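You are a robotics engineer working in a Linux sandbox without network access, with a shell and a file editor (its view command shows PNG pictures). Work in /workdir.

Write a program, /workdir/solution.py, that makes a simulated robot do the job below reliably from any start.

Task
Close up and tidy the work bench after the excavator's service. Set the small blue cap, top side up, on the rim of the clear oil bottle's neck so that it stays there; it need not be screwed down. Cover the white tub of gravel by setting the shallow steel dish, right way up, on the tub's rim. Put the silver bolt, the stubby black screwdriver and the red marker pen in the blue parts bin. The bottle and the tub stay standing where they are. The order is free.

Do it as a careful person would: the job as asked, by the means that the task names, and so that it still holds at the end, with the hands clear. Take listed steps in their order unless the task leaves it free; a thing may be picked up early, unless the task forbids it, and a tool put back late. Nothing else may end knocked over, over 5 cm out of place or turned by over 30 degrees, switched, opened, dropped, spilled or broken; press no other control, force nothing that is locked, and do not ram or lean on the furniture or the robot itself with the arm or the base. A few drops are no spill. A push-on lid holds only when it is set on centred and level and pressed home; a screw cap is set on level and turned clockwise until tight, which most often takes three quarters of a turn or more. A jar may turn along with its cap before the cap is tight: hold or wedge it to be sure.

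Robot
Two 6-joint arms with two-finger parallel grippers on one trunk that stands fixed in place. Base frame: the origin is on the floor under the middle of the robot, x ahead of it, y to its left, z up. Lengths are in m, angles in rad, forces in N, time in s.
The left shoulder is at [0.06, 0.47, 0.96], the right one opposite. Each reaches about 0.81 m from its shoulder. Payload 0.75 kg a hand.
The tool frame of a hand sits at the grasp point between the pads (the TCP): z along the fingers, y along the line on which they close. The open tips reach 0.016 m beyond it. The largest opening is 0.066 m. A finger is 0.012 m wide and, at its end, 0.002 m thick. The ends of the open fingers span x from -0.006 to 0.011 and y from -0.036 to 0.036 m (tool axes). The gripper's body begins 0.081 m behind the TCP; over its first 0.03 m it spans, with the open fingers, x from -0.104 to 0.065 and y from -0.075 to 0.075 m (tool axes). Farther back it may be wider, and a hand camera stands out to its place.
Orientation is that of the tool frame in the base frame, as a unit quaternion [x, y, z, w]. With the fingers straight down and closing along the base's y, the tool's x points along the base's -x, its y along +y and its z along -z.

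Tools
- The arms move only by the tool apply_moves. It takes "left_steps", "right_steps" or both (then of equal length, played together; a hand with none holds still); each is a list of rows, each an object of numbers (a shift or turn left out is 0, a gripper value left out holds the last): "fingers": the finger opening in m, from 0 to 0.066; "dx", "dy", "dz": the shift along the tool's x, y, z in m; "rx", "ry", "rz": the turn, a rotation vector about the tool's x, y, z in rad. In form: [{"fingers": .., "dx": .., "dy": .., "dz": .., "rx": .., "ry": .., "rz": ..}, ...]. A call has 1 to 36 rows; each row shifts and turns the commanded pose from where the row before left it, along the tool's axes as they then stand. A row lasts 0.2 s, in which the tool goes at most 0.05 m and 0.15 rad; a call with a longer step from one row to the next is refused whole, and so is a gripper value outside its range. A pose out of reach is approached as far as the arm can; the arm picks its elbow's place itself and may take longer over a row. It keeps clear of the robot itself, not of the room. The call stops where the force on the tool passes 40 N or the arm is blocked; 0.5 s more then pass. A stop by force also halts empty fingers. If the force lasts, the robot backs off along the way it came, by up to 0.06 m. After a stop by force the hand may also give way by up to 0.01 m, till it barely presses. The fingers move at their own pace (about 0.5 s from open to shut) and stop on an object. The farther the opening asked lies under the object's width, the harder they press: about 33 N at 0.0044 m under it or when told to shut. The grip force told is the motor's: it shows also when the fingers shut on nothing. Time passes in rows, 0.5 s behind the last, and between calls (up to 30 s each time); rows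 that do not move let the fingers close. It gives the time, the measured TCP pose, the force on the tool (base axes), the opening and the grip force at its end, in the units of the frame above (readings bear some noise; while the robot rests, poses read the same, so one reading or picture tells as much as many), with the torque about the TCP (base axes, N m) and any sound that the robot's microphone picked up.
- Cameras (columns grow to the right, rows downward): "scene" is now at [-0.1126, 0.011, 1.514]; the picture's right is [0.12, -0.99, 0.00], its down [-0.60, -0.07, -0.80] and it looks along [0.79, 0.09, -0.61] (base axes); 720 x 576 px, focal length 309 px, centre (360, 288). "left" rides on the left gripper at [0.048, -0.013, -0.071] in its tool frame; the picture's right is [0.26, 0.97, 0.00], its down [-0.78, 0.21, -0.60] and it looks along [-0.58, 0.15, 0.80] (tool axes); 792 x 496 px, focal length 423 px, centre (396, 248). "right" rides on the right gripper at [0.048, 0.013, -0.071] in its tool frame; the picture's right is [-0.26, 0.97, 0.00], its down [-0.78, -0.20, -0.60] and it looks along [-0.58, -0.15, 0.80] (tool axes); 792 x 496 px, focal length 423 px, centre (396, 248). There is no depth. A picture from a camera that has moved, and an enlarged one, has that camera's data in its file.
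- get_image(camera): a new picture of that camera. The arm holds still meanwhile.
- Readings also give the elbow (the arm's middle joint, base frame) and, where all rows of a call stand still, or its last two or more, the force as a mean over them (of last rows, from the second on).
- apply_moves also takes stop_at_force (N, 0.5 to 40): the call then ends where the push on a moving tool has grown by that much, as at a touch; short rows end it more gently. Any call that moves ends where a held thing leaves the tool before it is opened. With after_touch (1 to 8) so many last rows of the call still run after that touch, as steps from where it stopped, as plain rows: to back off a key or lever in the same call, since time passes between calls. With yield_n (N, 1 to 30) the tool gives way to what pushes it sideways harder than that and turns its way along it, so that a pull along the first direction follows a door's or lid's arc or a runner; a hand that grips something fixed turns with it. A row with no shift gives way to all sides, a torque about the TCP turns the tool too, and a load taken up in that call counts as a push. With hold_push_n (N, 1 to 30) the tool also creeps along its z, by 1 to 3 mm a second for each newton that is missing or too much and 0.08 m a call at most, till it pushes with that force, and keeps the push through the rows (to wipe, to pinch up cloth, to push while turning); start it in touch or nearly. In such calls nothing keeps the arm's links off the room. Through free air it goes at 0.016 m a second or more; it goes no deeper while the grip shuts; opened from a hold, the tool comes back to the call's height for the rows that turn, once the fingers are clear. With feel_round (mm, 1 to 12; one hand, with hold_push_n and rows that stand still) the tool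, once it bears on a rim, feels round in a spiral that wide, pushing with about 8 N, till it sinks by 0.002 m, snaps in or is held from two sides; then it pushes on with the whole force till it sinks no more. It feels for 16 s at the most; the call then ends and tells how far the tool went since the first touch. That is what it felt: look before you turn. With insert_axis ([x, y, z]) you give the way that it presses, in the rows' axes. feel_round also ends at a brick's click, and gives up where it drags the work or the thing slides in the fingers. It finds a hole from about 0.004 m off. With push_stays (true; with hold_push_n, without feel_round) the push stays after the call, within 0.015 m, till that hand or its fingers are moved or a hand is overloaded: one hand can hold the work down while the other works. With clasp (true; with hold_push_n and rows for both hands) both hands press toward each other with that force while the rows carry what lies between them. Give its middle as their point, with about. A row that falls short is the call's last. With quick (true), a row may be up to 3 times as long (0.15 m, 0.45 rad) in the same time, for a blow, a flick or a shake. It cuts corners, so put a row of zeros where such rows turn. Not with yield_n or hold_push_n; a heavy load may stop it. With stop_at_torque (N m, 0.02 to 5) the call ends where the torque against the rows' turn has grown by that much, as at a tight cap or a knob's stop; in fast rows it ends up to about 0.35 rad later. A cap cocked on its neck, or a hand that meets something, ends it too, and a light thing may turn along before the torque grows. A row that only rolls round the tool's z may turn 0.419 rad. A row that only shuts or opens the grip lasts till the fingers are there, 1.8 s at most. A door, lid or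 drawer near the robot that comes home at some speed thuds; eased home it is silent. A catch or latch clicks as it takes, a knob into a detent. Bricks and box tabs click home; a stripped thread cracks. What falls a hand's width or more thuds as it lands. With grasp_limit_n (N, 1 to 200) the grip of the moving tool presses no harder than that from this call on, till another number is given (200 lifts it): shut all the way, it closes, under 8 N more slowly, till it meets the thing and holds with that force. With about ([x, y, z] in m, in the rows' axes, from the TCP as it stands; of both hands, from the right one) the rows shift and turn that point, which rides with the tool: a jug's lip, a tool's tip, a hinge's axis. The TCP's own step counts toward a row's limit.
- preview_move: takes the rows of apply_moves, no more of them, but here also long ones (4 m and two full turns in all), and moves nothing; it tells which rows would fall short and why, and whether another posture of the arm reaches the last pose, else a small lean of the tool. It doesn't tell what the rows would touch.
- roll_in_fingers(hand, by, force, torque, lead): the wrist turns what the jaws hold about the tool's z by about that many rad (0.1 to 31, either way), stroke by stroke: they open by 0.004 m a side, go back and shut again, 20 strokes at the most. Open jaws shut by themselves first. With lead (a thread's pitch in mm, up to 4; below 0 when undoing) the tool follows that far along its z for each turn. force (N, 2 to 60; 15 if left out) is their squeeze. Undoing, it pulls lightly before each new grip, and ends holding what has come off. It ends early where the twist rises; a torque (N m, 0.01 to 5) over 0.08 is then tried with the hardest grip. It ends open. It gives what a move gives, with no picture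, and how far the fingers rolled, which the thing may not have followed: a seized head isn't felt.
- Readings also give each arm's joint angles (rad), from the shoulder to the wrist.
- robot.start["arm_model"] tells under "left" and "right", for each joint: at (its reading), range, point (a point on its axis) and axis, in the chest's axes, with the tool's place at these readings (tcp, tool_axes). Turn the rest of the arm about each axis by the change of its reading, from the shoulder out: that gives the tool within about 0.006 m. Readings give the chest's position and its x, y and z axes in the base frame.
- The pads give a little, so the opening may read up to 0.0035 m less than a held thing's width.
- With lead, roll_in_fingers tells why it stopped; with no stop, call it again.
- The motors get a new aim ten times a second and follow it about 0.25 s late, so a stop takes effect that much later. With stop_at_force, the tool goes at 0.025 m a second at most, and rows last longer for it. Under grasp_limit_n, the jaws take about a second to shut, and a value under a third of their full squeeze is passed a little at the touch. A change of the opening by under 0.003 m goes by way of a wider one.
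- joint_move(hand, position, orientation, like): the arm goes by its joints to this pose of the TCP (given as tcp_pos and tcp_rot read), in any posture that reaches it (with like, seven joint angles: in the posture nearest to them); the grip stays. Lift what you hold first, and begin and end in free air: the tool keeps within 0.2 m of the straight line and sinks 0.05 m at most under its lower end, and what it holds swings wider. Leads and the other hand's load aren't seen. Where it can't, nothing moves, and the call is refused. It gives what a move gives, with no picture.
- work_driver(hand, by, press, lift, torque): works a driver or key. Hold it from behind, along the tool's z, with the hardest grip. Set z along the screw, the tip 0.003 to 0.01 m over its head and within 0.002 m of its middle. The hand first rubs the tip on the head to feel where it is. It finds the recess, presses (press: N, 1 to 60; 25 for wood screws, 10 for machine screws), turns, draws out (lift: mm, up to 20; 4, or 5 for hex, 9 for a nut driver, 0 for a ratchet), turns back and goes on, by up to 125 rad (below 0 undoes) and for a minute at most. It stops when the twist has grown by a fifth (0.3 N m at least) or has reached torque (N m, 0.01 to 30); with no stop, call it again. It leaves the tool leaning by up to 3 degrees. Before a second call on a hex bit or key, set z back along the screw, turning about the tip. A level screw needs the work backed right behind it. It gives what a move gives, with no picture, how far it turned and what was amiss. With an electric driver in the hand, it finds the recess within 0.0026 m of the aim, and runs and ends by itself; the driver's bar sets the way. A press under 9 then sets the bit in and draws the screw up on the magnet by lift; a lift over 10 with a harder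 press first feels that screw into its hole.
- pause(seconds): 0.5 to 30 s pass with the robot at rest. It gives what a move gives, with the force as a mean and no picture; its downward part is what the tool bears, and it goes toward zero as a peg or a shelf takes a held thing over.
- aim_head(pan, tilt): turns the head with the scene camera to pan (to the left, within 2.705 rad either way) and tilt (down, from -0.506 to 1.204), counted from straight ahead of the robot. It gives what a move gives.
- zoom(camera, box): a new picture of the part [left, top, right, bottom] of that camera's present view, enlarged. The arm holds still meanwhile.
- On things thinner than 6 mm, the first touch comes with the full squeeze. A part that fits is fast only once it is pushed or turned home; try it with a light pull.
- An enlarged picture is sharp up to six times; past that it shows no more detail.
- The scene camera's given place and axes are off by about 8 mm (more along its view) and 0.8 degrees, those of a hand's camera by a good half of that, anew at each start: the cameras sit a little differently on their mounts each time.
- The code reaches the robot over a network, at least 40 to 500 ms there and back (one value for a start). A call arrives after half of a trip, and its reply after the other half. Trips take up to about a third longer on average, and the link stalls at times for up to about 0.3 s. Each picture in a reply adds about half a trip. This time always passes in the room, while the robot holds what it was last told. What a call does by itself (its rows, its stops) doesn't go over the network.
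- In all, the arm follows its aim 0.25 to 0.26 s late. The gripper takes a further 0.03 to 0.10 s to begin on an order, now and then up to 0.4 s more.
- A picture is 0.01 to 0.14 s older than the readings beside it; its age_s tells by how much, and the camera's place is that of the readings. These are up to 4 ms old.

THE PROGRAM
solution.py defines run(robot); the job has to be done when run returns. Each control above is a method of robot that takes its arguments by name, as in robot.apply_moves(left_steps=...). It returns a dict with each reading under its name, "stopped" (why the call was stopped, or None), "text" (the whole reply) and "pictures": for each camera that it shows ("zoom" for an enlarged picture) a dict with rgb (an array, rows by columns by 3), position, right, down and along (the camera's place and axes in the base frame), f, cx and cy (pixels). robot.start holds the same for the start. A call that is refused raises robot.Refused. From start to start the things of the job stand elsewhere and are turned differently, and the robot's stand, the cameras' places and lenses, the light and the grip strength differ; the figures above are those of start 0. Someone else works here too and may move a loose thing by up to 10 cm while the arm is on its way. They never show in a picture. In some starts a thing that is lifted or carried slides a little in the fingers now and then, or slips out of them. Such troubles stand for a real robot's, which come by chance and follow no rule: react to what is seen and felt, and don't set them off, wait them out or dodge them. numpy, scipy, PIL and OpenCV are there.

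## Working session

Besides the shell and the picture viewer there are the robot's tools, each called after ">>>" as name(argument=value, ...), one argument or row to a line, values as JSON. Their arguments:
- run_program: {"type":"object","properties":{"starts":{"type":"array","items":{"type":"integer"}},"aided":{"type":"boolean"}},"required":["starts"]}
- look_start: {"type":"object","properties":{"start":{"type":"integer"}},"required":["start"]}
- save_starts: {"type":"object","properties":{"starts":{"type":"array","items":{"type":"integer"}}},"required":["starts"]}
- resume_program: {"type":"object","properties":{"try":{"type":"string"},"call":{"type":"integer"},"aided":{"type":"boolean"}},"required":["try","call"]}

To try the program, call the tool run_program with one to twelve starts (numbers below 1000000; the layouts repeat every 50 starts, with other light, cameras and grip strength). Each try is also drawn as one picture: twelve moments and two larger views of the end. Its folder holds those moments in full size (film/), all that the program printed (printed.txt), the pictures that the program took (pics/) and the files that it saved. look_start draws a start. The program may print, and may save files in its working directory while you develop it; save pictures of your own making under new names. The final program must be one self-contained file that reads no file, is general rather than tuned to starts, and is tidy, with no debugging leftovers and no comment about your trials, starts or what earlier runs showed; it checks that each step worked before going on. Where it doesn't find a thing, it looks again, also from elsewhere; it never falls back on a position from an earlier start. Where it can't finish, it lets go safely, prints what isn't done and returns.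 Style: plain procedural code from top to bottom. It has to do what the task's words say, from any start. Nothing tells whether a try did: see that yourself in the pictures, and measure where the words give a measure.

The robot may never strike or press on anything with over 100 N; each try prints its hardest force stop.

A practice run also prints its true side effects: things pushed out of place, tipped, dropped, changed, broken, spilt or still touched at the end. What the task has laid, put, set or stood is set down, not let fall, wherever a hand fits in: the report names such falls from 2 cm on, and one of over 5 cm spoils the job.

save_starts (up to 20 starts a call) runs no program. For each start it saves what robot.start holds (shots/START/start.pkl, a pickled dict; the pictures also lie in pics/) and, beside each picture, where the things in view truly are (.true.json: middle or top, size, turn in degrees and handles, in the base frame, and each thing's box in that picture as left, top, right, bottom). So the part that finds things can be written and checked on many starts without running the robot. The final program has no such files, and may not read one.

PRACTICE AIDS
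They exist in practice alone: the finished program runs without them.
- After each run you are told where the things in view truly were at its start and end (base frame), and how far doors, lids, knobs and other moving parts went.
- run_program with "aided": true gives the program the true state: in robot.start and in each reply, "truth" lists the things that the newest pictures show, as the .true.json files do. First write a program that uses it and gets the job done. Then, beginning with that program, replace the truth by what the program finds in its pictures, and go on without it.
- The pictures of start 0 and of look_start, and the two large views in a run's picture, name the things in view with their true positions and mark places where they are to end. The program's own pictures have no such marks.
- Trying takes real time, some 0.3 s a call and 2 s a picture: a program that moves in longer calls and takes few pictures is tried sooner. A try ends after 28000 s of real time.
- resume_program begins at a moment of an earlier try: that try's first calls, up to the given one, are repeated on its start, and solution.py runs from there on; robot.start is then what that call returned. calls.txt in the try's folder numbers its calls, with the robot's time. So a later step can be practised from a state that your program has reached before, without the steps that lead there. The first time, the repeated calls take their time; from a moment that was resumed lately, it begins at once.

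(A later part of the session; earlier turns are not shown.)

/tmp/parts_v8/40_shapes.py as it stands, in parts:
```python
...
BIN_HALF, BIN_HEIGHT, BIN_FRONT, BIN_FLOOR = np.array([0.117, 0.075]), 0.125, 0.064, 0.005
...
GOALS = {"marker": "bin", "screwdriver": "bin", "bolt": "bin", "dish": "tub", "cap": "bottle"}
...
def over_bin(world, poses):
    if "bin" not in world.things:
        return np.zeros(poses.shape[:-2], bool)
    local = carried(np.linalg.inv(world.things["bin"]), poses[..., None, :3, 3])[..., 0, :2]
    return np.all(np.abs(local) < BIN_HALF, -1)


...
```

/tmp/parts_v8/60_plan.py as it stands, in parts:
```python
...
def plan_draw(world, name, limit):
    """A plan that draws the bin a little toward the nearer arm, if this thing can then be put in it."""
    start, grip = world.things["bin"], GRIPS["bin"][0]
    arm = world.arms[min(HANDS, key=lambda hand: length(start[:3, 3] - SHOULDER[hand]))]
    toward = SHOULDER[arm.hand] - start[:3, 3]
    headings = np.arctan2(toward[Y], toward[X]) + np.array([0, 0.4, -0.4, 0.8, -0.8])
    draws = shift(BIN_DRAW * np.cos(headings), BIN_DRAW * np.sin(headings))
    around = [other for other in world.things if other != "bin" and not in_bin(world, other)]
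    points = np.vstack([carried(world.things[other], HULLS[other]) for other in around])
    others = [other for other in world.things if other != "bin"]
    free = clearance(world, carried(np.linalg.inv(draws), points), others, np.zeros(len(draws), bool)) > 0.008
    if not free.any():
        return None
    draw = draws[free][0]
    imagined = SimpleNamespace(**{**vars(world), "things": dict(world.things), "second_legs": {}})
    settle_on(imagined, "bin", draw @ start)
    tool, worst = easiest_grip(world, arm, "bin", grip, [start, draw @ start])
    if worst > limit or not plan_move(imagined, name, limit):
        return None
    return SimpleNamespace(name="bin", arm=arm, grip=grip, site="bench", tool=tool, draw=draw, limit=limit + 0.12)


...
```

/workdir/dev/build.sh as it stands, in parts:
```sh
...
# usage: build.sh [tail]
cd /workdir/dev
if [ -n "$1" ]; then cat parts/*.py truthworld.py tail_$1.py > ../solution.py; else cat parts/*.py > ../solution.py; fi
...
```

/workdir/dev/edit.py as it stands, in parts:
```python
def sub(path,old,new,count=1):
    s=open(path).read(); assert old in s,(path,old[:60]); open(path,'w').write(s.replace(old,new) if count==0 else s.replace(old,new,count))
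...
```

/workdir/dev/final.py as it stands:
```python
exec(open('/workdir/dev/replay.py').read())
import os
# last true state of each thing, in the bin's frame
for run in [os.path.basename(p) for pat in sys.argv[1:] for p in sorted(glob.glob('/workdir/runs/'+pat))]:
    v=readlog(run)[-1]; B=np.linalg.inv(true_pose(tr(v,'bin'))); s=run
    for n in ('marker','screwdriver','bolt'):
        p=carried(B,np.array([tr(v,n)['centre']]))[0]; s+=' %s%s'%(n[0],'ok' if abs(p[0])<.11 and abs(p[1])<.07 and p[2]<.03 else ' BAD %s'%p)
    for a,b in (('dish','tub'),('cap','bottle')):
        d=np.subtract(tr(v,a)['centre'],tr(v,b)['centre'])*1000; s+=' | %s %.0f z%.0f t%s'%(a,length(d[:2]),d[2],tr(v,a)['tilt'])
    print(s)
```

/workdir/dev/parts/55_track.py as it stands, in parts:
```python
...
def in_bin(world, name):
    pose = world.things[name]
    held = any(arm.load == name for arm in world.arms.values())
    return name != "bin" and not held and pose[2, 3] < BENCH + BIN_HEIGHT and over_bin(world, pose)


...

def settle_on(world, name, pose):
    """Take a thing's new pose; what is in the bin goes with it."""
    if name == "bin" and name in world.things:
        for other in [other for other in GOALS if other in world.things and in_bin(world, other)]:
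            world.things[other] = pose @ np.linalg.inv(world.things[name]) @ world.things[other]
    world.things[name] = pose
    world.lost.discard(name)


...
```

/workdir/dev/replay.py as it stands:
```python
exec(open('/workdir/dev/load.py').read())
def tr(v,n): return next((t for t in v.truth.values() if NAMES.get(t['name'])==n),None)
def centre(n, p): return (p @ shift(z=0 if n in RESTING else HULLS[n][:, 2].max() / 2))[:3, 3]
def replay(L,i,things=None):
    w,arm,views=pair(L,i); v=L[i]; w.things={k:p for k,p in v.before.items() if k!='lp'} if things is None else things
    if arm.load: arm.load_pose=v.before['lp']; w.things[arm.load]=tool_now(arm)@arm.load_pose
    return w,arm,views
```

```bash
cd /workdir/dev; cat > /tmp/ed.py <<'EOF'
import sys; sys.path.insert(0,'/workdir/dev')
from edit import *
T='/workdir/dev/parts/55_track.py'; H='/workdir/dev/parts/40_shapes.py'
sub(T,'''def settle_on(world, name, pose):
    """Take a thing's new pose; what is in the bin goes with it."""
    if name == "bin" and name in world.things:
        for other in [other for other in GOALS if other in world.things and in_bin(world, other)]:
            world.things[other] = pose @ np.linalg.inv(world.things[name]) @ world.things[other]
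    world.things[name] = pose
    world.lost.discard(name)
''','''def bin_contents(world):
    return {name for name in GOALS if name in world.things and in_bin(world, name)}


def settle_on(world, name, pose):
    """Take a thing's new pose. What is in the bin goes with it; what lay where it now stands must be sought anew."""
    contents, old = bin_contents(world), world.things.get(name)
    world.things[name] = pose
    world.lost.discard(name)
    if name == "bin":
        for other in contents:
            world.things[other] = pose @ np.linalg.inv(old) @ world.things[other]
        world.lost |= bin_contents(world) - contents
''',1)
sub(H,'return np.all(np.abs(local) < BIN_HALF, -1)','return np.all(np.abs(local) < BIN_HALF - 0.005, -1)',1)
sub('/workdir/dev/parts/60_plan.py','''"things": dict(world.things), "second_legs": {}})''','''"things": dict(world.things), "lost": set(), "second_legs": {}})''',1)
EOF
python /tmp/ed.py; grep -n "over_bin" parts/*.py | cut -c1-170; ./build.sh log; awk 'length>120{print FILENAME": "FNR}' parts/*.py; cat stress.py | head -60
```

```text
parts/40_shapes.py:84:def over_bin(world, poses):
parts/40_shapes.py:125:    ignore, over = (load, *ignore), over_bin(world, tools)
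parts/50_see.py:249:    return BENCH + BIN_FLOOR * over_bin(world, shift(*places.T))
parts/55_track.py:12:    return name != "bin" and not held and pose[2, 3] < BENCH + BIN_HEIGHT and over_bin(world, pose)
parts/55_track.py:106:    if other_mark > max(mark + 0.15, 0.25 if stowed and not over_bin(world, other) else 0.08):
parts/60_plan.py:101:        terms = [np.maximum(1 + outside.max((1, 2)) / 0.01, 0), 2.0 * over_bin(world, pose)]
1702 ../solution.py
exec(open('/workdir/dev/load.py').read())
from layouts import truth
s=pickle.load(open('/workdir/shots/0/start.pkl','rb'))
np.set_printoptions(precision=2)
def pick_only(w,name,arm,grip,skew=0):
    def terms_of(v):
        tool,g=grip_pose(name,grip,v)
        if skew:
            lo,hi=grip.span; pl=lo+(hi-lo)*(v[:,0]+1)/2
            tool=shift(x=pl)@spin(Z,skew)@shift(x=-pl)@tool
        return np.hstack([g,visit_strains(w,arm,name,grip,w.things[name]@tool)])
    v,c,worst=optimise(terms_of,w.random.uniform(-1,1,(300,4)),w.random,20,50)
    return worst
rng=np.random.default_rng(1); res={}
for k in range(int(sys.argv[1])):
    n=k%40
    w=SimpleNamespace(things=true_things(truth(n).values()),random=np.random.default_rng(0),arms={h:new_arm(h,s) for h in HANDS},lost=set())
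    for name in GOALS:
        if name not in w.things: continue
        old=w.things[name]
        for _ in range(100):
            a,r=rng.uniform(0,6.28),rng.uniform(0.04,0.1)
            p=shift(old[0,3]+r*np.cos(a),old[1,3]+r*np.sin(a),BENCH)@spin(Z,np.arctan2(old[1,0],old[0,0])+rng.uniform(-.5,.5))@resting(name)
            gap=clearance(w,carried(p[None],HULLS[name]),(name,),np.zeros(1,bool))[0]
            if gap>0.02 and p[0,3]>0.29: break
        w.things[name]=p
        best=9
        for arm in sorted(w.arms.values(),key=lambda a:length(p[:2,3]-SHOULDER[a.hand][:2])):
            for grip in GRIPS[name]:
                if best>1.0: best=min(best,pick_only(w,name,arm,grip))
        sk=best
        if best>1.05 and name in RESTING:
            g=GRIPS[name][0]
            for skew in (0.6,-0.6):
                g2=SimpleNamespace(**vars(g)); g2.room=g.room+(g.width*0.21+0.011)/2
                for arm in w.arms.values(): sk=min(sk,pick_only(w,name,arm,g2,skew))
        res.setdefault(name,[]).append((best,sk))
        if best>1.05: print(n,name,p[:2,3],'gap %.0f'%(gap*1000),'%.2f -> %.2f'%(best,sk),flush=True)
        w.things[name]=old
for name,r in res.items(): r=np.array(r); print(name,len(r),(r>1.15).sum(0))
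```

>>> run_program(
  starts=[319,301,303,304,306,307,309,310,312,313,314,315],
  aided=true,
)

```text
start 319: the program ran to its end; ended at 589 s after 336 calls; force stops 0; side effects: none; picture: runs/047_start319/film.png
truly, at the start (base frame, m): lid middle [0.54, -0.4, 0.908], turned -90.0 degrees; bottle of hydraulic oil middle [0.576, -0.252, 0.994], turned -12.0 degrees; steel parts dish middle [0.646, 0.05, 0.921], turned -92.0 degrees; tub of model gravel middle [0.45, 0.0, 0.943], turned 95.0 degrees; marker pen middle [0.526, 0.554, 0.909], turned 150.0 degrees; parts bin middle [0.534, 0.281, 0.962], turned -78.0 degrees; stubby screwdriver middle [0.394, 0.12, 0.916], turned 165.0 degrees; bolt middle [0.507, 0.15, 0.909], turned 163.0 degrees; kitchen scale tare button middle [0.634, 0.455, 0.919], slid to -0.0 (shut 0.0, open 0.002)
truly, at the end (base frame, m): lid middle [0.576, -0.252, 1.086], turned -172.0 degrees; bottle of hydraulic oil middle [0.576, -0.252, 0.994], turned -12.0 degrees; steel parts dish middle [0.457, -0.002, 0.996], turned -69.0 degrees; tub of model gravel middle [0.45, 0.0, 0.943], turned 95.0 degrees; marker pen middle [0.485, 0.289, 0.913], turned -76.0 degrees; parts bin middle [0.501, 0.293, 0.962], turned -77.0 degrees; stubby screwdriver middle [0.552, 0.301, 0.92], turned 109.0 degrees
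truly, parts that move: kitchen scale tare button slides from 0 (shut) to 2 (open) mm: -0 at the start, -0 to -0 on the way, -0 at the end; left bench drawer slides from 0 (shut) to 340 (open) mm: 0 at the start, 0 to 0 on the way, 0 at the end; charger start key slides from 0 (shut) to 2 (open) mm: -0 at the start, -0 to -0 on the way, -0 at the end; right bench drawer slides from 0 (shut) to 340 (open) mm: 0 at the start, 0 to 0 on the way, 0 at the end; oil flow dial turns from -120 (shut) to 120 (open) degrees: 0 at the start, 0 to 0 on the way, 0 at the end; transmitter power switch slides from -12 (shut) to 0 (open) mm: -0 at the start, -0 to -0 on the way, -0 at the end; right stick turns from 0 (shut) to 25 (open) degrees: 0 at the start, 0 to 0 on the way, 0 at the end; right stick sideways turns from 0 (shut) to 25 (open) degrees: -0 at the start, -0 to -0 on the way, -0 at the end
[53 t=101 c=15] Setback: the marker is not in the fingers.
[210 t=384 c=54] Setback: the left arm was stopped: stopped in row 21 (left hand): the held thing left the tool; the commanded pose is now the measured one.
[263 t=468 c=62] Setback: the dish is not in the fingers.
[336 t=588 c=71] end: real 954 views 135

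start 301: the program ran to its end; ended at 347 s after 209 calls; force stops 0; side effects: none; picture: runs/047_start301/film.png
truly, at the start (base frame, m): lid middle [0.49, -0.45, 0.908], turned -90.0 degrees; bottle of hydraulic oil middle [0.603, -0.368, 0.994], turned 33.0 degrees; steel parts dish middle [0.581, 0.005, 0.921], turned 115.0 degrees; tub of model gravel middle [0.408, -0.178, 0.943], turned -103.0 degrees; marker pen middle [0.365, 0.429, 0.909], turned -33.0 degrees; parts bin middle [0.434, 0.236, 0.962], turned 77.0 degrees; stubby screwdriver middle [0.339, 0.068, 0.916], turned -106.0 degrees; bolt middle [0.415, -0.063, 0.909], turned -122.0 degrees; kitchen scale tare button middle [0.584, 0.405, 0.919], slid to -0.0 (shut 0.0, open 0.002); right bench drawer middle [0.468, -0.32, 0.789], slid to 0.0 (shut 0.0, open 0.34); kitchen scale middle [0.67, 0.46, 0.909], turned -90.0 degrees
truly, at the end (base frame, m): lid middle [0.603, -0.368, 1.086], turned -104.0 degrees; bottle of hydraulic oil middle [0.603, -0.368, 0.994], turned 33.0 degrees; steel parts dish middle [0.409, -0.177, 0.996], turned 58.0 degrees; tub of model gravel middle [0.408, -0.178, 0.943], turned -103.0 degrees; marker pen middle [0.437, 0.235, 0.913], turned 55.0 degrees; parts bin middle [0.434, 0.236, 0.962], turned 77.0 degrees; stubby screwdriver middle [0.49, 0.217, 0.92], turned 83.0 degrees; bolt middle [0.402, 0.273, 0.913], turned 81.0 degrees; right bench drawer middle [0.468, -0.32, 0.789], slid to 0.0 (shut 0.0, open 0.34)
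truly, parts that move: kitchen scale tare button slides from 0 (shut) to 2 (open) mm: -0 at the start, -0 to -0 on the way, -0 at the end; right bench drawer slides from 0 (shut) to 340 (open) mm: 0 at the start, 0 to 0 on the way, 0 at the end; left bench drawer slides from 0 (shut) to 340 (open) mm: 0 at the start, 0 to 0 on the way, 0 at the end; charger start key slides from 0 (shut) to 2 (open) mm: -0 at the start, -0 to -0 on the way, -0 at the end; oil flow dial turns from -120 (shut) to 120 (open) degrees: 0 at the start, 0 to 0 on the way, 0 at the end; right stick turns from 0 (shut) to 25 (open) degrees: 0 at the start, 0 to 0 on the way, 0 at the end; right stick sideways turns from 0 (shut) to 25 (open) degrees: -0 at the start, -0 to -0 on the way, -0 at the end; right track lever turns from 0 (shut) to 25 (open) degrees: 0 at the start, 0 to 0 on the way, 0 at the end
[209 t=346 c=56] end: real 642 views 91

start 303: the program ran to its end; ended at 398 s after 254 calls; force stops 0; side effects: none; picture: runs/047_start303/film.png
truly, at the start (base frame, m): lid middle [0.44, -0.4, 0.908], turned -90.0 degrees; bottle of hydraulic oil middle [0.532, -0.3, 0.994], turned 35.0 degrees; steel parts dish middle [0.52, 0.06, 0.921], turned -90.0 degrees; tub of model gravel middle [0.493, -0.106, 0.943], turned -25.0 degrees; marker pen middle [0.428, 0.427, 0.909], turned -103.0 degrees; parts bin middle [0.388, 0.248, 0.962], turned 94.0 degrees; stubby screwdriver middle [0.365, 0.046, 0.916], turned 59.0 degrees; bolt middle [0.304, -0.029, 0.909], turned 178.0 degrees; kitchen scale tare button middle [0.534, 0.455, 0.919], slid to -0.0 (shut 0.0, open 0.002); kitchen scale middle [0.62, 0.51, 0.909], turned -90.0 degrees; left bench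 drawer middle [0.418, 0.315, 0.789], slid to 0.0 (shut 0.0, open 0.34); right bench drawer middle [0.418, -0.27, 0.789], slid to 0.0 (shut 0.0, open 0.34)
truly, at the end (base frame, m): lid middle [0.532, -0.3, 1.086], turned -130.0 degrees; bottle of hydraulic oil middle [0.532, -0.3, 0.994], turned 35.0 degrees; steel parts dish middle [0.495, -0.107, 0.996], turned -90.0 degrees; tub of model gravel middle [0.493, -0.106, 0.943], turned -25.0 degrees; marker pen middle [0.397, 0.25, 0.913], turned -106.0 degrees; parts bin middle [0.388, 0.248, 0.962], turned 94.0 degrees; stubby screwdriver middle [0.358, 0.246, 0.92], turned -84.0 degrees; bolt middle [0.444, 0.226, 0.913], turned 93.0 degrees; kitchen scale middle [0.62, 0.51, 0.909], turned -90.0 degrees; left bench drawer middle [0.418, 0.315, 0.789], slid to 0.0 (shut 0.0, open 0.34); right bench drawer middle [0.418, -0.27, 0.789], slid to 0.0 (shut 0.0, open 0.34)
truly, parts that move: kitchen scale tare button slides from 0 (shut) to 2 (open) mm: -0 at the start, -0 to -0 on the way, -0 at the end; left bench drawer slides from 0 (shut) to 340 (open) mm: 0 at the start, 0 to 0 on the way, 0 at the end; right bench drawer slides from 0 (shut) to 340 (open) mm: 0 at the start, 0 to 0 on the way, 0 at the end; charger start key slides from 0 (shut) to 2 (open) mm: -0 at the start, -0 to -0 on the way, -0 at the end; oil flow dial turns from -120 (shut) to 120 (open) degrees: 0 at the start, 0 to 0 on the way, 0 at the end; transmitter power switch slides from -12 (shut) to 0 (open) mm: -0 at the start, -0 to -0 on the way, -0 at the end; left stick turns from 0 (shut) to 25 (open) degrees: 0 at the start, 0 to 0 on the way, 0 at the end; right stick turns from 0 (shut) to 25 (open) degrees: 0 at the start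, 0 to 0 on the way, 0 at the end
[57 t=101 c=17] Setback: the left arm was stopped: stopped in row 8 (left hand): the held thing left the tool; the commanded pose is now the measured one.
[254 t=397 c=59] end: real 689 views 110

start 304: the program ran to its end; ended at 372 s after 203 calls; force stops 0; side effects: none; picture: runs/047_start304/film.png
truly, at the start (base frame, m): lid middle [0.49, -0.35, 0.908], turned -90.0 degrees; bottle of hydraulic oil middle [0.335, -0.176, 0.994], turned 46.0 degrees; steel parts dish middle [0.57, 0.11, 0.921], turned -90.0 degrees; tub of model gravel middle [0.503, -0.077, 0.943], turned 114.0 degrees; marker pen middle [0.433, 0.487, 0.909], turned 151.0 degrees; parts bin middle [0.438, 0.299, 0.962], turned -85.0 degrees; stubby screwdriver middle [0.35, 0.151, 0.916], turned 76.0 degrees; bolt middle [0.356, 0.021, 0.909], turned -88.0 degrees
truly, at the end (base frame, m): lid middle [0.335, -0.176, 1.086], turned -25.0 degrees; bottle of hydraulic oil middle [0.335, -0.176, 0.994], turned 46.0 degrees; steel parts dish middle [0.503, -0.077, 0.996], turned -155.0 degrees; tub of model gravel middle [0.503, -0.077, 0.943], turned 114.0 degrees; marker pen middle [0.423, 0.298, 0.913], turned -59.0 degrees; parts bin middle [0.438, 0.299, 0.962], turned -85.0 degrees; stubby screwdriver middle [0.471, 0.303, 0.92], turned -83.0 degrees; bolt middle [0.387, 0.267, 0.913], turned -83.0 degrees; left bench drawer middle [0.468, 0.365, 0.789], slid to 0.0 (shut 0.0, open 0.34)
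truly, parts that move: left bench drawer slides from 0 (shut) to 340 (open) mm: 0 at the start, 0 to 0 on the way, 0 at the end; kitchen scale tare button slides from 0 (shut) to 2 (open) mm: -0 at the start, -0 to -0 on the way, -0 at the end; charger start key slides from 0 (shut) to 2 (open) mm: -0 at the start, -0 to -0 on the way, -0 at the end; right bench drawer slides from 0 (shut) to 340 (open) mm: 0 at the start, 0 to 0 on the way, 0 at the end; oil flow dial turns from -120 (shut) to 120 (open) degrees: 0 at the start, 0 to 0 on the way, 0 at the end; transmitter power switch slides from -12 (shut) to 0 (open) mm: -0 at the start, -0 to -0 on the way, -0 at the end; right stick turns from 0 (shut) to 25 (open) degrees: 0 at the start, 0 to 0 on the way, 0 at the end; right stick sideways turns from 0 (shut) to 25 (open) degrees: -0 at the start, -0 to -0 on the way, -0 at the end
[203 t=370 c=52] end: real 660 views 90

start 306: the program ran to its end; ended at 474 s after 296 calls; force stops 0; side effects: none; picture: runs/047_start306/film.png
truly, at the start (base frame, m): lid middle [0.49, -0.4, 0.908], turned -90.0 degrees; bottle of hydraulic oil middle [0.44, -0.235, 0.994], turned -74.0 degrees; steel parts dish middle [0.559, 0.066, 0.921], turned -72.0 degrees; tub of model gravel middle [0.49, -0.1, 0.943], turned -90.0 degrees; marker pen middle [0.399, 0.557, 0.909], turned -24.0 degrees; parts bin middle [0.427, 0.358, 0.962], turned -164.0 degrees; stubby screwdriver middle [0.393, 0.015, 0.916], turned 103.0 degrees; bolt middle [0.321, 0.032, 0.909], turned -97.0 degrees; left bench drawer middle [0.468, 0.315, 0.789], slid to 0.0 (shut 0.0, open 0.34); kitchen scale middle [0.67, 0.51, 0.909], turned -90.0 degrees
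truly, at the end (base frame, m): lid middle [0.44, -0.235, 1.086], turned -66.0 degrees; bottle of hydraulic oil middle [0.44, -0.235, 0.994], turned -74.0 degrees; steel parts dish middle [0.492, -0.102, 0.996], turned -116.0 degrees; tub of model gravel middle [0.49, -0.1, 0.943], turned -90.0 degrees; parts bin middle [0.427, 0.358, 0.962], turned -164.0 degrees; stubby screwdriver middle [0.442, 0.33, 0.92], turned -162.0 degrees; left bench drawer middle [0.468, 0.315, 0.789], slid to 0.0 (shut 0.0, open 0.34)
truly, parts that move: left bench drawer slides from 0 (shut) to 340 (open) mm: 0 at the start, 0 to 0 on the way, 0 at the end; charger start key slides from 0 (shut) to 2 (open) mm: -0 at the start, -0 to -0 on the way, -0 at the end; kitchen scale tare button slides from 0 (shut) to 2 (open) mm: -0 at the start, -0 to -0 on the way, -0 at the end; right bench drawer slides from 0 (shut) to 340 (open) mm: 0 at the start, 0 to 0 on the way, 0 at the end; oil flow dial turns from -120 (shut) to 120 (open) degrees: 0 at the start, 0 to 0 on the way, 0 at the end; transmitter power switch slides from -12 (shut) to 0 (open) mm: -0 at the start, -0 to -0 on the way, -0 at the end; right stick turns from 0 (shut) to 25 (open) degrees: 0 at the start, 0 to 0 on the way, 0 at the end; right stick sideways turns from 0 (shut) to 25 (open) degrees: -0 at the start, -0 to -0 on the way, -0 at the end
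[118 t=208 c=36] Setback: the left arm was stopped: stopped in row 15 (left hand): the held thing left the tool; the commanded pose is now the measured one.
[166 t=284 c=43] Setback: the left arm was stopped: stopped in row 23 (left hand): the held thing left the tool; the commanded pose is now the measured one.
[296 t=473 c=67] end: real 860 views 126

start 307: the program ran to its end; ended at 402 s after 211 calls; force stops 0; side effects: none; picture: runs/047_start307/film.png
truly, at the start (base frame, m): lid middle [0.44, -0.4, 0.908], turned -90.0 degrees; bottle of hydraulic oil middle [0.38, -0.22, 0.994], turned 8.0 degrees; steel parts dish middle [0.51, 0.06, 0.921], turned -90.0 degrees; tub of model gravel middle [0.493, -0.089, 0.943], turned -4.0 degrees; marker pen middle [0.418, 0.507, 0.909], turned -143.0 degrees; parts bin middle [0.435, 0.292, 0.962], turned -88.0 degrees; stubby screwdriver middle [0.29, 0.123, 0.916], turned 110.0 degrees; bolt middle [0.331, -0.051, 0.909], turned -138.0 degrees; right bench drawer middle [0.418, -0.27, 0.789], slid to 0.0 (shut 0.0, open 0.34)
truly, at the end (base frame, m): lid middle [0.38, -0.22, 1.086], turned 54.0 degrees; bottle of hydraulic oil middle [0.38, -0.22, 0.994], turned 8.0 degrees; steel parts dish middle [0.494, -0.091, 0.996], turned -128.0 degrees; tub of model gravel middle [0.493, -0.089, 0.943], turned -4.0 degrees; marker pen middle [0.446, 0.294, 0.913], turned 110.0 degrees; parts bin middle [0.435, 0.292, 0.962], turned -88.0 degrees; stubby screwdriver middle [0.391, 0.287, 0.92], turned 92.0 degrees; bolt middle [0.486, 0.282, 0.913], turned -86.0 degrees; kitchen scale middle [0.62, 0.51, 0.909], turned -90.0 degrees; left bench drawer middle [0.418, 0.315, 0.789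], slid to 0.0 (shut 0.0, open 0.34); right bench drawer middle [0.418, -0.27, 0.789], slid to 0.0 (shut 0.0, open 0.34)
truly, parts that move: right bench drawer slides from 0 (shut) to 340 (open) mm: 0 at the start, 0 to 0 on the way, 0 at the end; left bench drawer slides from 0 (shut) to 340 (open) mm: 0 at the start, 0 to 0 on the way, 0 at the end; kitchen scale tare button slides from 0 (shut) to 2 (open) mm: -0 at the start, -0 to -0 on the way, -0 at the end; charger start key slides from 0 (shut) to 2 (open) mm: -0 at the start, -0 to -0 on the way, -0 at the end; oil flow dial turns from -120 (shut) to 120 (open) degrees: 0 at the start, 0 to 0 on the way, 0 at the end; transmitter power switch slides from -12 (shut) to 0 (open) mm: -0 at the start, -0 to -0 on the way, -0 at the end; left stick turns from 0 (shut) to 25 (open) degrees: 0 at the start, 0 to 0 on the way, 0 at the end; right stick turns from 0 (shut) to 25 (open) degrees: 0 at the start, 0 to 0 on the way, 0 at the end
[211 t=400 c=51] end: real 681 views 94

start 309: the program ran to its end; ended at 472 s after 273 calls; force stops 0; side effects: none; picture: runs/047_start309/film.png
truly, at the start (base frame, m): lid middle [0.49, -0.55, 0.908], turned -90.0 degrees; bottle of hydraulic oil middle [0.529, -0.434, 0.994], turned -85.0 degrees; steel parts dish middle [0.57, -0.09, 0.921], turned -90.0 degrees; tub of model gravel middle [0.43, -0.298, 0.943], turned -105.0 degrees; marker pen middle [0.367, 0.395, 0.909], turned 82.0 degrees; parts bin middle [0.486, 0.146, 0.962], turned 91.0 degrees; stubby screwdriver middle [0.341, 0.008, 0.916], turned -17.0 degrees; bolt middle [0.366, -0.187, 0.909], turned 164.0 degrees; kitchen scale tare button middle [0.584, 0.305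, 0.919], slid to -0.0 (shut 0.0, open 0.002)
truly, at the end (base frame, m): lid middle [0.529, -0.434, 1.086], turned -161.0 degrees; bottle of hydraulic oil middle [0.529, -0.434, 0.994], turned -85.0 degrees; steel parts dish middle [0.43, -0.3, 0.996], turned -133.0 degrees; tub of model gravel middle [0.43, -0.298, 0.943], turned -105.0 degrees; marker pen middle [0.482, 0.145, 0.913], turned -113.0 degrees; parts bin middle [0.486, 0.146, 0.962], turned 91.0 degrees; stubby screwdriver middle [0.548, 0.138, 0.92], turned 72.0 degrees; bolt middle [0.424, 0.118, 0.913], turned 84.0 degrees; right bench drawer middle [0.468, -0.42, 0.789], slid to 0.0 (shut 0.0, open 0.34)
truly, parts that move: kitchen scale tare button slides from 0 (shut) to 2 (open) mm: -0 at the start, -0 to -0 on the way, -0 at the end; right bench drawer slides from 0 (shut) to 340 (open) mm: 0 at the start, 0 to 0 on the way, 0 at the end; left bench drawer slides from 0 (shut) to 340 (open) mm: 0 at the start, 0 to 0 on the way, 0 at the end; charger start key slides from 0 (shut) to 2 (open) mm: -0 at the start, -0 to -0 on the way, -0 at the end; oil flow dial turns from -120 (shut) to 120 (open) degrees: 0 at the start, 0 to 0 on the way, 0 at the end; right stick sideways turns from 0 (shut) to 25 (open) degrees: -0 at the start, -0 to -0 on the way, -0 at the end; right track lever turns from 0 (shut) to 25 (open) degrees: 0 at the start, 0 to 0 on the way, 0 at the end; left track lever turns from 0 (shut) to 25 (open) degrees: 0 at the start, 0 to 0 on the way, 0 at the end
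[139 t=260 c=47] Setback: the bolt is not where it was expected.
[273 t=471 c=78] end: real 817 views 117

start 310: the program ran to its end; ended at 361 s after 206 calls; force stops 0; side effects: none; picture: runs/047_start310/film.png
truly, at the start (base frame, m): lid middle [0.44, -0.4, 0.908], turned -90.0 degrees; bottle of hydraulic oil middle [0.335, -0.212, 0.994], turned 82.0 degrees; steel parts dish middle [0.525, 0.064, 0.921], turned -8.0 degrees; tub of model gravel middle [0.49, -0.13, 0.943], turned -80.0 degrees; marker pen middle [0.33, 0.498, 0.909], turned 151.0 degrees; parts bin middle [0.538, 0.304, 0.962], turned 89.0 degrees; stubby screwdriver middle [0.351, 0.079, 0.916], turned -160.0 degrees; bolt middle [0.335, -0.051, 0.909], turned -90.0 degrees; kitchen scale tare button middle [0.534, 0.455, 0.919], slid to -0.0 (shut 0.0, open 0.002); kitchen scale middle [0.62, 0.51, 0.909], turned -90.0 degrees; left bench drawer middle [0.418, 0.315, 0.789], slid to 0.0 (shut 0.0, open 0.34); right bench drawer middle [0.418, -0.27, 0.789], slid to 0.0 (shut 0.0, open 0.34)
truly, at the end (base frame, m): lid middle [0.335, -0.212, 1.086], turned -1.0 degrees; bottle of hydraulic oil middle [0.335, -0.212, 0.994], turned 82.0 degrees; steel parts dish middle [0.493, -0.131, 0.996], turned 25.0 degrees; tub of model gravel middle [0.49, -0.13, 0.943], turned -80.0 degrees; marker pen middle [0.553, 0.302, 0.913], turned -74.0 degrees; parts bin middle [0.538, 0.304, 0.962], turned 89.0 degrees; stubby screwdriver middle [0.5, 0.299, 0.92], turned 89.0 degrees; bolt middle [0.608, 0.33, 0.911], turned 81.0 degrees; kitchen scale middle [0.62, 0.51, 0.909], turned -90.0 degrees; left bench drawer middle [0.418, 0.315, 0.789], slid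 to 0.0 (shut 0.0, open 0.34); right bench drawer middle [0.418, -0.27, 0.789], slid to 0.0 (shut 0.0, open 0.34)
truly, parts that move: kitchen scale tare button slides from 0 (shut) to 2 (open) mm: -0 at the start, -0 to -0 on the way, -0 at the end; left bench drawer slides from 0 (shut) to 340 (open) mm: 0 at the start, 0 to 0 on the way, 0 at the end; right bench drawer slides from 0 (shut) to 340 (open) mm: 0 at the start, 0 to 0 on the way, 0 at the end; charger start key slides from 0 (shut) to 2 (open) mm: -0 at the start, -0 to -0 on the way, -0 at the end; oil flow dial turns from -120 (shut) to 120 (open) degrees: 0 at the start, 0 to 0 on the way, 0 at the end; transmitter power switch slides from -12 (shut) to 0 (open) mm: -0 at the start, -0 to -0 on the way, -0 at the end; left stick turns from 0 (shut) to 25 (open) degrees: 0 at the start, 0 to 0 on the way, 0 at the end; right stick turns from 0 (shut) to 25 (open) degrees: 0 at the start, 0 to 0 on the way, 0 at the end
[138 t=263 c=38] Setback: the dish has to be gripped in another way.
[206 t=359 c=52] end: real 618 views 91

start 312: the program ran to its end; ended at 318 s after 195 calls; force stops 0; side effects: none; picture: runs/047_start312/film.png
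truly, at the start (base frame, m): lid middle [0.49, -0.45, 0.908], turned -90.0 degrees; bottle of hydraulic oil middle [0.422, -0.384, 0.994], turned 9.0 degrees; steel parts dish middle [0.57, 0.01, 0.921], turned -90.0 degrees; tub of model gravel middle [0.441, -0.163, 0.943], turned -58.0 degrees; marker pen middle [0.392, 0.414, 0.909], turned 55.0 degrees; parts bin middle [0.511, 0.234, 0.962], turned -99.0 degrees; stubby screwdriver middle [0.344, 0.089, 0.916], turned -169.0 degrees; bolt middle [0.403, -0.042, 0.909], turned 172.0 degrees; kitchen scale tare button middle [0.584, 0.405, 0.919], slid to -0.0 (shut 0.0, open 0.002); right bench drawer middle [0.468, -0.32, 0.789], slid to 0.0 (shut 0.0, open 0.34); kitchen scale middle [0.67, 0.46, 0.909], turned -90.0 degrees
truly, at the end (base frame, m): lid middle [0.422, -0.384, 1.086], turned 54.0 degrees; bottle of hydraulic oil middle [0.422, -0.384, 0.994], turned 9.0 degrees; steel parts dish middle [0.436, -0.164, 0.996], turned -118.0 degrees; tub of model gravel middle [0.441, -0.163, 0.943], turned -58.0 degrees; marker pen middle [0.512, 0.234, 0.913], turned 98.0 degrees; parts bin middle [0.511, 0.234, 0.962], turned -99.0 degrees; stubby screwdriver middle [0.463, 0.237, 0.92], turned 79.0 degrees; bolt middle [0.564, 0.255, 0.913], turned -111.0 degrees; right bench drawer middle [0.468, -0.32, 0.789], slid to 0.0 (shut 0.0, open 0.34)
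truly, parts that move: kitchen scale tare button slides from 0 (shut) to 2 (open) mm: -0 at the start, -0 to -0 on the way, -0 at the end; right bench drawer slides from 0 (shut) to 340 (open) mm: 0 at the start, 0 to 0 on the way, 0 at the end; left bench drawer slides from 0 (shut) to 340 (open) mm: 0 at the start, 0 to 0 on the way, 0 at the end; charger start key slides from 0 (shut) to 2 (open) mm: -0 at the start, -0 to -0 on the way, -0 at the end; oil flow dial turns from -120 (shut) to 120 (open) degrees: 0 at the start, 0 to 0 on the way, 0 at the end; right stick turns from 0 (shut) to 25 (open) degrees: 0 at the start, 0 to 0 on the way, 0 at the end; right stick sideways turns from 0 (shut) to 25 (open) degrees: -0 at the start, -0 to -0 on the way, -0 at the end; right track lever turns from 0 (shut) to 25 (open) degrees: 0 at the start, 0 to 0 on the way, 0 at the end
[195 t=317 c=56] end: real 608 views 89

start 313: the program ran to its end; ended at 667 s after 339 calls; force stops 0; side effects: nut dish bolt8 was dropped, not set down; bolt was let fall 84 cm into its place; picture: runs/047_start313/film.png
truly, at the start (base frame, m): lid middle [0.49, -0.4, 0.908], turned -90.0 degrees; bottle of hydraulic oil middle [0.517, -0.156, 0.994], turned -40.0 degrees; steel parts dish middle [0.59, 0.053, 0.921], turned -89.0 degrees; tub of model gravel middle [0.358, -0.128, 0.943], turned 129.0 degrees; marker pen middle [0.521, 0.376, 0.909], turned 21.0 degrees; parts bin middle [0.525, 0.235, 0.962], turned -87.0 degrees; stubby screwdriver middle [0.432, 0.066, 0.916], turned -2.0 degrees; bolt middle [0.341, 0.103, 0.909], turned 98.0 degrees; kitchen scale tare button middle [0.584, 0.455, 0.919], slid to -0.0 (shut 0.0, open 0.002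); left bench drawer middle [0.468, 0.315, 0.789], slid to 0.0 (shut 0.0, open 0.34); kitchen scale middle [0.67, 0.51, 0.909], turned -90.0 degrees
truly, at the end (base frame, m): lid middle [0.517, -0.156, 1.086], turned -101.0 degrees; bottle of hydraulic oil middle [0.517, -0.156, 0.994], turned -40.0 degrees; steel parts dish middle [0.363, -0.131, 0.996], turned -137.0 degrees; tub of model gravel middle [0.358, -0.128, 0.943], turned 129.0 degrees; marker pen middle [0.476, 0.25, 0.913], turned -85.0 degrees; parts bin middle [0.494, 0.252, 0.962], turned -86.0 degrees; stubby screwdriver middle [0.53, 0.254, 0.92], turned -88.0 degrees; left bench drawer middle [0.468, 0.315, 0.789], slid to 0.0 (shut 0.0, open 0.34)
truly, parts that move: kitchen scale tare button slides from 0 (shut) to 2 (open) mm: -0 at the start, -0 to -0 on the way, -0 at the end; left bench drawer slides from 0 (shut) to 340 (open) mm: 0 at the start, 0 to 0 on the way, 0 at the end; charger start key slides from 0 (shut) to 2 (open) mm: -0 at the start, -0 to -0 on the way, -0 at the end; right bench drawer slides from 0 (shut) to 340 (open) mm: 0 at the start, 0 to 0 on the way, 0 at the end; oil flow dial turns from -120 (shut) to 120 (open) degrees: 0 at the start, 0 to 0 on the way, 0 at the end; right stick sideways turns from 0 (shut) to 25 (open) degrees: -0 at the start, -0 to -0 on the way, -0 at the end; left stick sideways turns from 0 (shut) to 25 (open) degrees: -0 at the start, -0 to -0 on the way, -0 at the end; transmitter power switch slides from -12 (shut) to 0 (open) mm: -0 at the start, -0 to -0 on the way, -0 at the end
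[78 t=142 c=26] Setback: the screwdriver has to be gripped in another way.
[85 t=168 c=36] Setback: the screwdriver has to be gripped in another way.
[97 t=204 c=55] Setback: the screwdriver has to be gripped in another way.
[115 t=239 c=60] Setback: the left arm was stopped: stopped in row 9 (left hand): the held thing left the tool; the commanded pose is now the measured one.
[172 t=342 c=98]  loosely bolt LOST
[339 t=666 c=168]  loosely bolt LOST
[339 t=666 c=169] Not done: the bolt is not in the bin.
[339 t=666 c=169] end: real 1370 views 132

start 314: the program ran to its end; ended at 368 s after 200 calls; force stops 0; side effects: none; picture: runs/047_start314/film.png
truly, at the start (base frame, m): lid middle [0.54, -0.3, 0.908], turned -90.0 degrees; bottle of hydraulic oil middle [0.452, -0.133, 0.994], turned -70.0 degrees; steel parts dish middle [0.62, 0.16, 0.921], turned -90.0 degrees; tub of model gravel middle [0.566, -0.004, 0.943], turned -78.0 degrees; marker pen middle [0.438, 0.493, 0.909], turned -175.0 degrees; parts bin middle [0.536, 0.349, 0.962], turned -79.0 degrees; stubby screwdriver middle [0.441, 0.163, 0.916], turned 85.0 degrees; bolt middle [0.438, -0.024, 0.909], turned 145.0 degrees; kitchen scale tare button middle [0.634, 0.555, 0.919], slid to -0.0 (shut 0.0, open 0.002); left bench drawer middle [0.518, 0.415, 0.789], slid to 0.0 (shut 0.0, open 0.34)
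truly, at the end (base frame, m): lid middle [0.452, -0.133, 1.086], turned -98.0 degrees; bottle of hydraulic oil middle [0.452, -0.133, 0.994], turned -70.0 degrees; steel parts dish middle [0.571, -0.004, 0.996], turned -147.0 degrees; tub of model gravel middle [0.566, -0.004, 0.943], turned -78.0 degrees; marker pen middle [0.545, 0.352, 0.913], turned -95.0 degrees; parts bin middle [0.536, 0.349, 0.962], turned -79.0 degrees; stubby screwdriver middle [0.496, 0.345, 0.92], turned -77.0 degrees; bolt middle [0.597, 0.332, 0.913], turned 109.0 degrees; left bench drawer middle [0.518, 0.415, 0.789], slid to 0.0 (shut 0.0, open 0.34)
truly, parts that move: kitchen scale tare button slides from 0 (shut) to 2 (open) mm: -0 at the start, -0 to -0 on the way, -0 at the end; left bench drawer slides from 0 (shut) to 340 (open) mm: 0 at the start, 0 to 0 on the way, 0 at the end; right bench drawer slides from 0 (shut) to 340 (open) mm: 0 at the start, 0 to 0 on the way, 0 at the end; oil flow dial turns from -120 (shut) to 120 (open) degrees: 0 at the start, 0 to 0 on the way, 0 at the end; charger start key slides from 0 (shut) to 2 (open) mm: -0 at the start, -0 to -0 on the way, -0 at the end; transmitter power switch slides from -12 (shut) to 0 (open) mm: -0 at the start, -0 to -0 on the way, -0 at the end; right stick turns from 0 (shut) to 25 (open) degrees: 0 at the start, 0 to 0 on the way, 0 at the end; right stick sideways turns from 0 (shut) to 25 (open) degrees: -0 at the start, -0 to -0 on the way, -0 at the end
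[200 t=366 c=48] end: real 634 views 89

start 315: the program ran to its end; ended at 346 s after 205 calls; force stops 0; side effects: none; picture: runs/047_start315/film.png
truly, at the start (base frame, m): lid middle [0.59, -0.45, 0.908], turned -90.0 degrees; bottle of hydraulic oil middle [0.456, -0.356, 0.994], turned -79.0 degrees; steel parts dish middle [0.675, -0.1, 0.921], turned -175.0 degrees; tub of model gravel middle [0.478, -0.145, 0.943], turned -25.0 degrees; marker pen middle [0.547, 0.461, 0.909], turned -117.0 degrees; parts bin middle [0.541, 0.222, 0.962], turned 179.0 degrees; stubby screwdriver middle [0.465, 0.052, 0.916], turned -1.0 degrees; bolt middle [0.475, -0.038, 0.909], turned 8.0 degrees
truly, at the end (base frame, m): lid middle [0.456, -0.356, 1.086], turned -127.0 degrees; bottle of hydraulic oil middle [0.456, -0.356, 0.994], turned -79.0 degrees; steel parts dish middle [0.481, -0.144, 0.996], turned 142.0 degrees; tub of model gravel middle [0.478, -0.145, 0.943], turned -25.0 degrees; marker pen middle [0.542, 0.259, 0.913], turned -162.0 degrees; parts bin middle [0.541, 0.222, 0.962], turned 179.0 degrees; stubby screwdriver middle [0.548, 0.182, 0.92], turned -3.0 degrees; bolt middle [0.573, 0.226, 0.912], turned -14.0 degrees
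truly, parts that move: kitchen scale tare button slides from 0 (shut) to 2 (open) mm: -0 at the start, -0 to -0 on the way, -0 at the end; left bench drawer slides from 0 (shut) to 340 (open) mm: 0 at the start, 0 to 0 on the way, 0 at the end; charger start key slides from 0 (shut) to 2 (open) mm: -0 at the start, -0 to -0 on the way, -0 at the end; right bench drawer slides from 0 (shut) to 340 (open) mm: 0 at the start, 0 to 0 on the way, 0 at the end; oil flow dial turns from -120 (shut) to 120 (open) degrees: 0 at the start, 0 to 0 on the way, 0 at the end; right stick turns from 0 (shut) to 25 (open) degrees: 0 at the start, 0 to 0 on the way, 0 at the end; right stick sideways turns from 0 (shut) to 25 (open) degrees: -0 at the start, -0 to -0 on the way, -0 at the end; right track lever turns from 0 (shut) to 25 (open) degrees: 0 at the start, 0 to 0 on the way, 0 at the end
[205 t=345 c=53] end: real 633 views 92
```

```bash
cd /workdir/dev; python final.py '047_*'; grep -v "settle\|search" ../runs/047_start313/notes.txt | awk -F'[][ ]' '($2>=70 && $2<=120)' | cut -c1-260; echo;  grep -v "search" ../runs/047_start319/notes.txt | awk -F'[][ ]' '($2>=41 && $2<=54) || ($2>=200 && $2<=211) || ($2>=250 && $2<=264) || /PLAN|DRAW/' | cut -c1-230
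```

```text
047_start301 mok sok bok | dish 1 z53 t0 | cap 0 z92 t0
047_start303 mok sok bok | dish 2 z53 t0 | cap 0 z92 t0
047_start304 mok sok bok | dish 0 z53 t0 | cap 0 z92 t0
047_start306 mok sok bok | dish 3 z53 t0 | cap 0 z92 t0
047_start307 mok sok bok | dish 2 z53 t0 | cap 0 z92 t0
047_start309 mok sok bok | dish 2 z53 t0 | cap 0 z92 t0
047_start310 mok sok bok | dish 3 z53 t0 | cap 0 z92 t0
047_start312 mok sok bok | dish 5 z53 t0 | cap 0 z92 t0
047_start313 mok sok b BAD [ 0.337  0.176 -0.846] | dish 6 z53 t0 | cap 0 z92 t0
047_start314 mok sok bok | dish 5 z53 t0 | cap 0 z92 t0
047_start315 mok sok bok | dish 3 z53 t0 | cap 0 z92 t0
047_start319 mok sok bok | dish 7 z53 t0 | cap 0 z92 t0
[71 t=125 c=23]   look 27 tcp [509. 204. 982.] gap 29.0  | marker 0.10/0.4 0.10/0.6 moved 1.4mm 1d err [ 5.1 -3.9  1. ] z 913 tilt 18 
[71 t=125 c=24] PLAN screwdriver left bin g0 cost 1.51 worst 0.63 lean 3.00
[72 t=130 c=24]     fingers 45.0 -> 44.8
[75 t=136 c=25]   look 29 tcp [ 394.   53. 1034.] gap 44.8  | screwdriver 0.24/0.5 0.22/1.0 moved 0.0mm 0d err [ 2.1 -3.7 -3. ] z 916 tilt 0 
[78 t=142 c=26]   look 31 tcp [398.  63. 946.] gap 44.8  | screwdriver 0.14/0.1 0.11/0.5 moved 60.8mm 21d err [-2.5 -1.  -4. ] z 917 tilt 37 
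[78 t=142 c=26] Setback: the screwdriver has to be gripped in another way.
[79 t=144 c=26]     fingers 45.0 -> 44.8
[80 t=146 c=35] PLAN screwdriver left bench g1 cost 7.83 worst 1.00 lean 30.00
[81 t=156 c=35]     fingers 61.0 -> 61.1
[85 t=168 c=36]   look 33 tcp [ 378.  148. 1041.] gap 61.1  | screwdriver 0.14/0.9 0.20/1.0 moved 4.4mm 0d err [ 1.7 -2.5 -4. ] z 917 tilt 37 
[85 t=168 c=36] Setback: the screwdriver has to be gripped in another way.
[86 t=170 c=36]     fingers 61.0 -> 61.1
[87 t=172 c=53] PLAN screwdriver left bench g1 cost 10.31 worst 1.01 lean 47.00
[88 t=190 c=53]     fingers 61.0 -> 61.1
[92 t=198 c=55]   look 35 tcp [402. 148. 957.] gap 61.1  | screwdriver -0.15/0.9 0.04/0.2 moved 1.1mm 2d err [ 2.  -3.6 -4. ] z 917 tilt 37 
[97 t=204 c=55]   look 37 tcp [403. 140. 936.] gap 61.1  | screwdriver 0.00/0.0 0.10/0.2 moved 115.9mm 85d err [ 40.1 105.7   1. ] z 917 tilt 37 
[97 t=204 c=55] Setback: the screwdriver has to be gripped in another way.
[98 t=206 c=55]     fingers 61.0 -> 61.1
[99 t=208 c=57] PLAN bolt left bin g0 cost 1.08 worst 0.69 lean 12.00
[100 t=211 c=57]     fingers 19.5 -> 19.2
[104 t=226 c=58]   look 39 tcp [341.  95. 947.] gap 19.2  | bolt 0.22/0.7 0.07/0.6 moved 1.2mm 1d err [ 1.4 -3.2 -1.7] z 909 tilt 0 
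[108 t=230 c=59]   look 41 tcp [343.  91. 925.] gap 19.2  | bolt 0.18/0.7 0.01/0.1 moved 0.0mm 0d err [ 1.4 -3.2 -1.7] z 909 tilt 0 
[111 t=234 c=59]     fingers 0.0 -> 8.3
[114 t=236 c=59]   look 43 tcp [341.  93. 939.] gap 8.3  | bin 0.00/0.0 0.15/0.5 moved 0.0mm 0d err [ 3.2 -3.5  0.5] z 962 tilt 0 | bolt 0.17/0.4 0.02/0.3 moved 1.2mm 0d err [ 2.9 -3.4 -1.5] z 929 tilt 1 
[115 t=239 c=60]    TEXT stopped in row 9 (left hand): the held thing left the tool; the commanded pose is now the measured one ['heard: thud']
[115 t=239 c=60] Setback: the left arm was stopped: stopped in row 9 (left hand): the held thing left the tool; the commanded pose is now the measured one.
[116 t=241 c=60]     fingers 19.5 -> 19.0
[119 t=248 c=60]     fingers 66.0 -> 65.7
[120 t=248 c=60]     fingers 66.0 -> 66.2

[41 t=70 c=13] PLAN marker left bin g0 cost 2.41 worst 0.97 lean 6.00
[42 t=85 c=13]     fingers 29.0 -> 29.1
[45 t=89 c=14]   look 15 tcp [ 559.  538. 1025.] gap 29.1  | marker 0.03/0.4 0.28/1.0 moved 0.6mm 0d err [13.3 -3.2  0. ] z 909 tilt 0 
[46 t=94 c=14]     settle [ 0.4 -1.   1.5]
[48 t=94 c=15]   look 17 tcp [557. 537. 945.] gap 29.1  | marker 0.14/0.6 0.29/0.9 moved 0.0mm 0d err [13.3 -3.2  0. ] z 909 tilt 0 
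[48 t=94 c=15]     settle [ 0.5 -1.   1.7]
[51 t=96 c=15]   look 19 tcp [558. 539. 919.] gap 29.1  | marker 0.11/0.6 0.19/0.8 moved 0.5mm 0d err [12.9 -3.6  0. ] z 909 tilt 0 
[51 t=96 c=15]     settle [0.  0.9 0.4]
[52 t=99 c=15]     fingers 0.0 -> 15.3
[53 t=101 c=15] Setback: the marker is not in the fingers.
[54 t=102 c=15]     fingers 29.0 -> 29.0
[84 t=148 c=19] PLAN marker left bin g0 cost 2.26 worst 1.01 lean 6.00
[115 t=208 c=28] PLAN screwdriver left bin g0 cost 1.51 worst 0.73 lean 19.00
[142 t=253 c=36] PLAN bolt NONE
[142 t=253 c=37] PLAN bolt left bin g0 cost 2.52 worst 0.92 lean 19.00
[142 t=253 c=37] DRAW for bolt ('left', array([-33.5,  13.2]))
[158 t=289 c=43] PLAN bolt left bin g0 cost 2.73 worst 0.92 lean 20.00
[193 t=350 c=51] PLAN dish left tub g0 cost 2.76 worst 0.92 lean 47.00
[201 t=368 c=52]   look 83 tcp [640. 123. 958.] gap 26.1  | dish 0.13/0.6 0.23/0.8 moved 0.0mm 0d err [ 9.7 -4.9  0. ] z 921 tilt 0 
[201 t=368 c=52]     settle [-0.6 -0.6  1.9]
[204 t=372 c=53]   look 85 tcp [640. 116. 933.] gap 26.1  | dish 0.07/0.5 0.23/0.7 moved 0.0mm 0d err [ 9.7 -4.9  0. ] z 921 tilt 0 
[205 t=374 c=53]     settle [0.4 0.2 0.7]
[206 t=375 c=53]     fingers 0.0 -> 2.6
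[209 t=377 c=54]   look 87 tcp [640. 114. 946.] gap 2.6  | tub 0.00/0.0 0.41/1.0 moved 0.7mm 0d err [10.5 -4.3 -0.5] z 943 tilt 0 | dish 0.05/0.4 0.19/0.7 moved 1.7mm 2d err [10.4 -5.1 -0.4] z 933 tilt 2 
[210 t=384 c=54]    TEXT stopped in row 21 (left hand): the held thing left the tool; the commanded pose is now the measured one []
[210 t=384 c=54] Setback: the left arm was stopped: stopped in row 21 (left hand): the held thing left the tool; the commanded pose is now the measured one.
[211 t=385 c=54]     fingers 26.0 -> 25.8
[241 t=432 c=58] PLAN dish left tub g0 cost 0.17 worst 0.26 lean 23.00
[251 t=452 c=60]   look 101 tcp [529. 115. 940.] gap 26.0  | dish 0.14/0.4 0.03/0.3 moved 0.0mm 0d err [10.5 -4.6  0. ] z 921 tilt 0 
[253 t=455 c=60]     settle [1.  1.7 0.7]
[254 t=456 c=60]     fingers 0.0 -> 3.1
[257 t=458 c=61]   look 103 tcp [530. 116. 952.] gap 2.5  | tub 0.00/0.0 0.39/1.0 moved 0.0mm 0d err [10.5 -4.3 -0.5] z 943 tilt 0 | dish 0.21/0.2 -0.02/0.3 moved 4.2mm 3d err [ 8.6 -5.4  0.4] z 938 tilt 1 
[260 t=463 c=62]   look 105 tcp [ 461.   66. 1042.] gap 2.4  | tub -0.10/0.3 0.27/1.0 moved 0.9mm 0d err [ 9.6 -4.1 -0.5] z 943 tilt 0 | dish 0.01/0.2 0.02/0.1 moved 5.5mm 3d err [ 3.6 -4.7  4.8] z 1031 tilt 10 
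[261 t=468 c=62]     settle [-1.   1.  -3.5]
[263 t=468 c=62]   look 107 tcp [ 396.   24. 1032.] gap 2.0  | tub -0.01/0.2 0.19/0.5 moved 1.6mm 0d err [11.1 -4.4 -0.5] z 943 tilt 0 | dish -0.04/0.2 -0.03/0.4 moved 0.8mm 1d err [ 2.7 -2.9  6.2] z 1012 tilt 3 
[263 t=468 c=62] Setback: the dish is not in the fingers.
[264 t=471 c=62]     fingers 26.0 -> 26.3
[294 t=517 c=66] PLAN cap right bottle g0 cost 0.29 worst 0.33 lean 33.00
```

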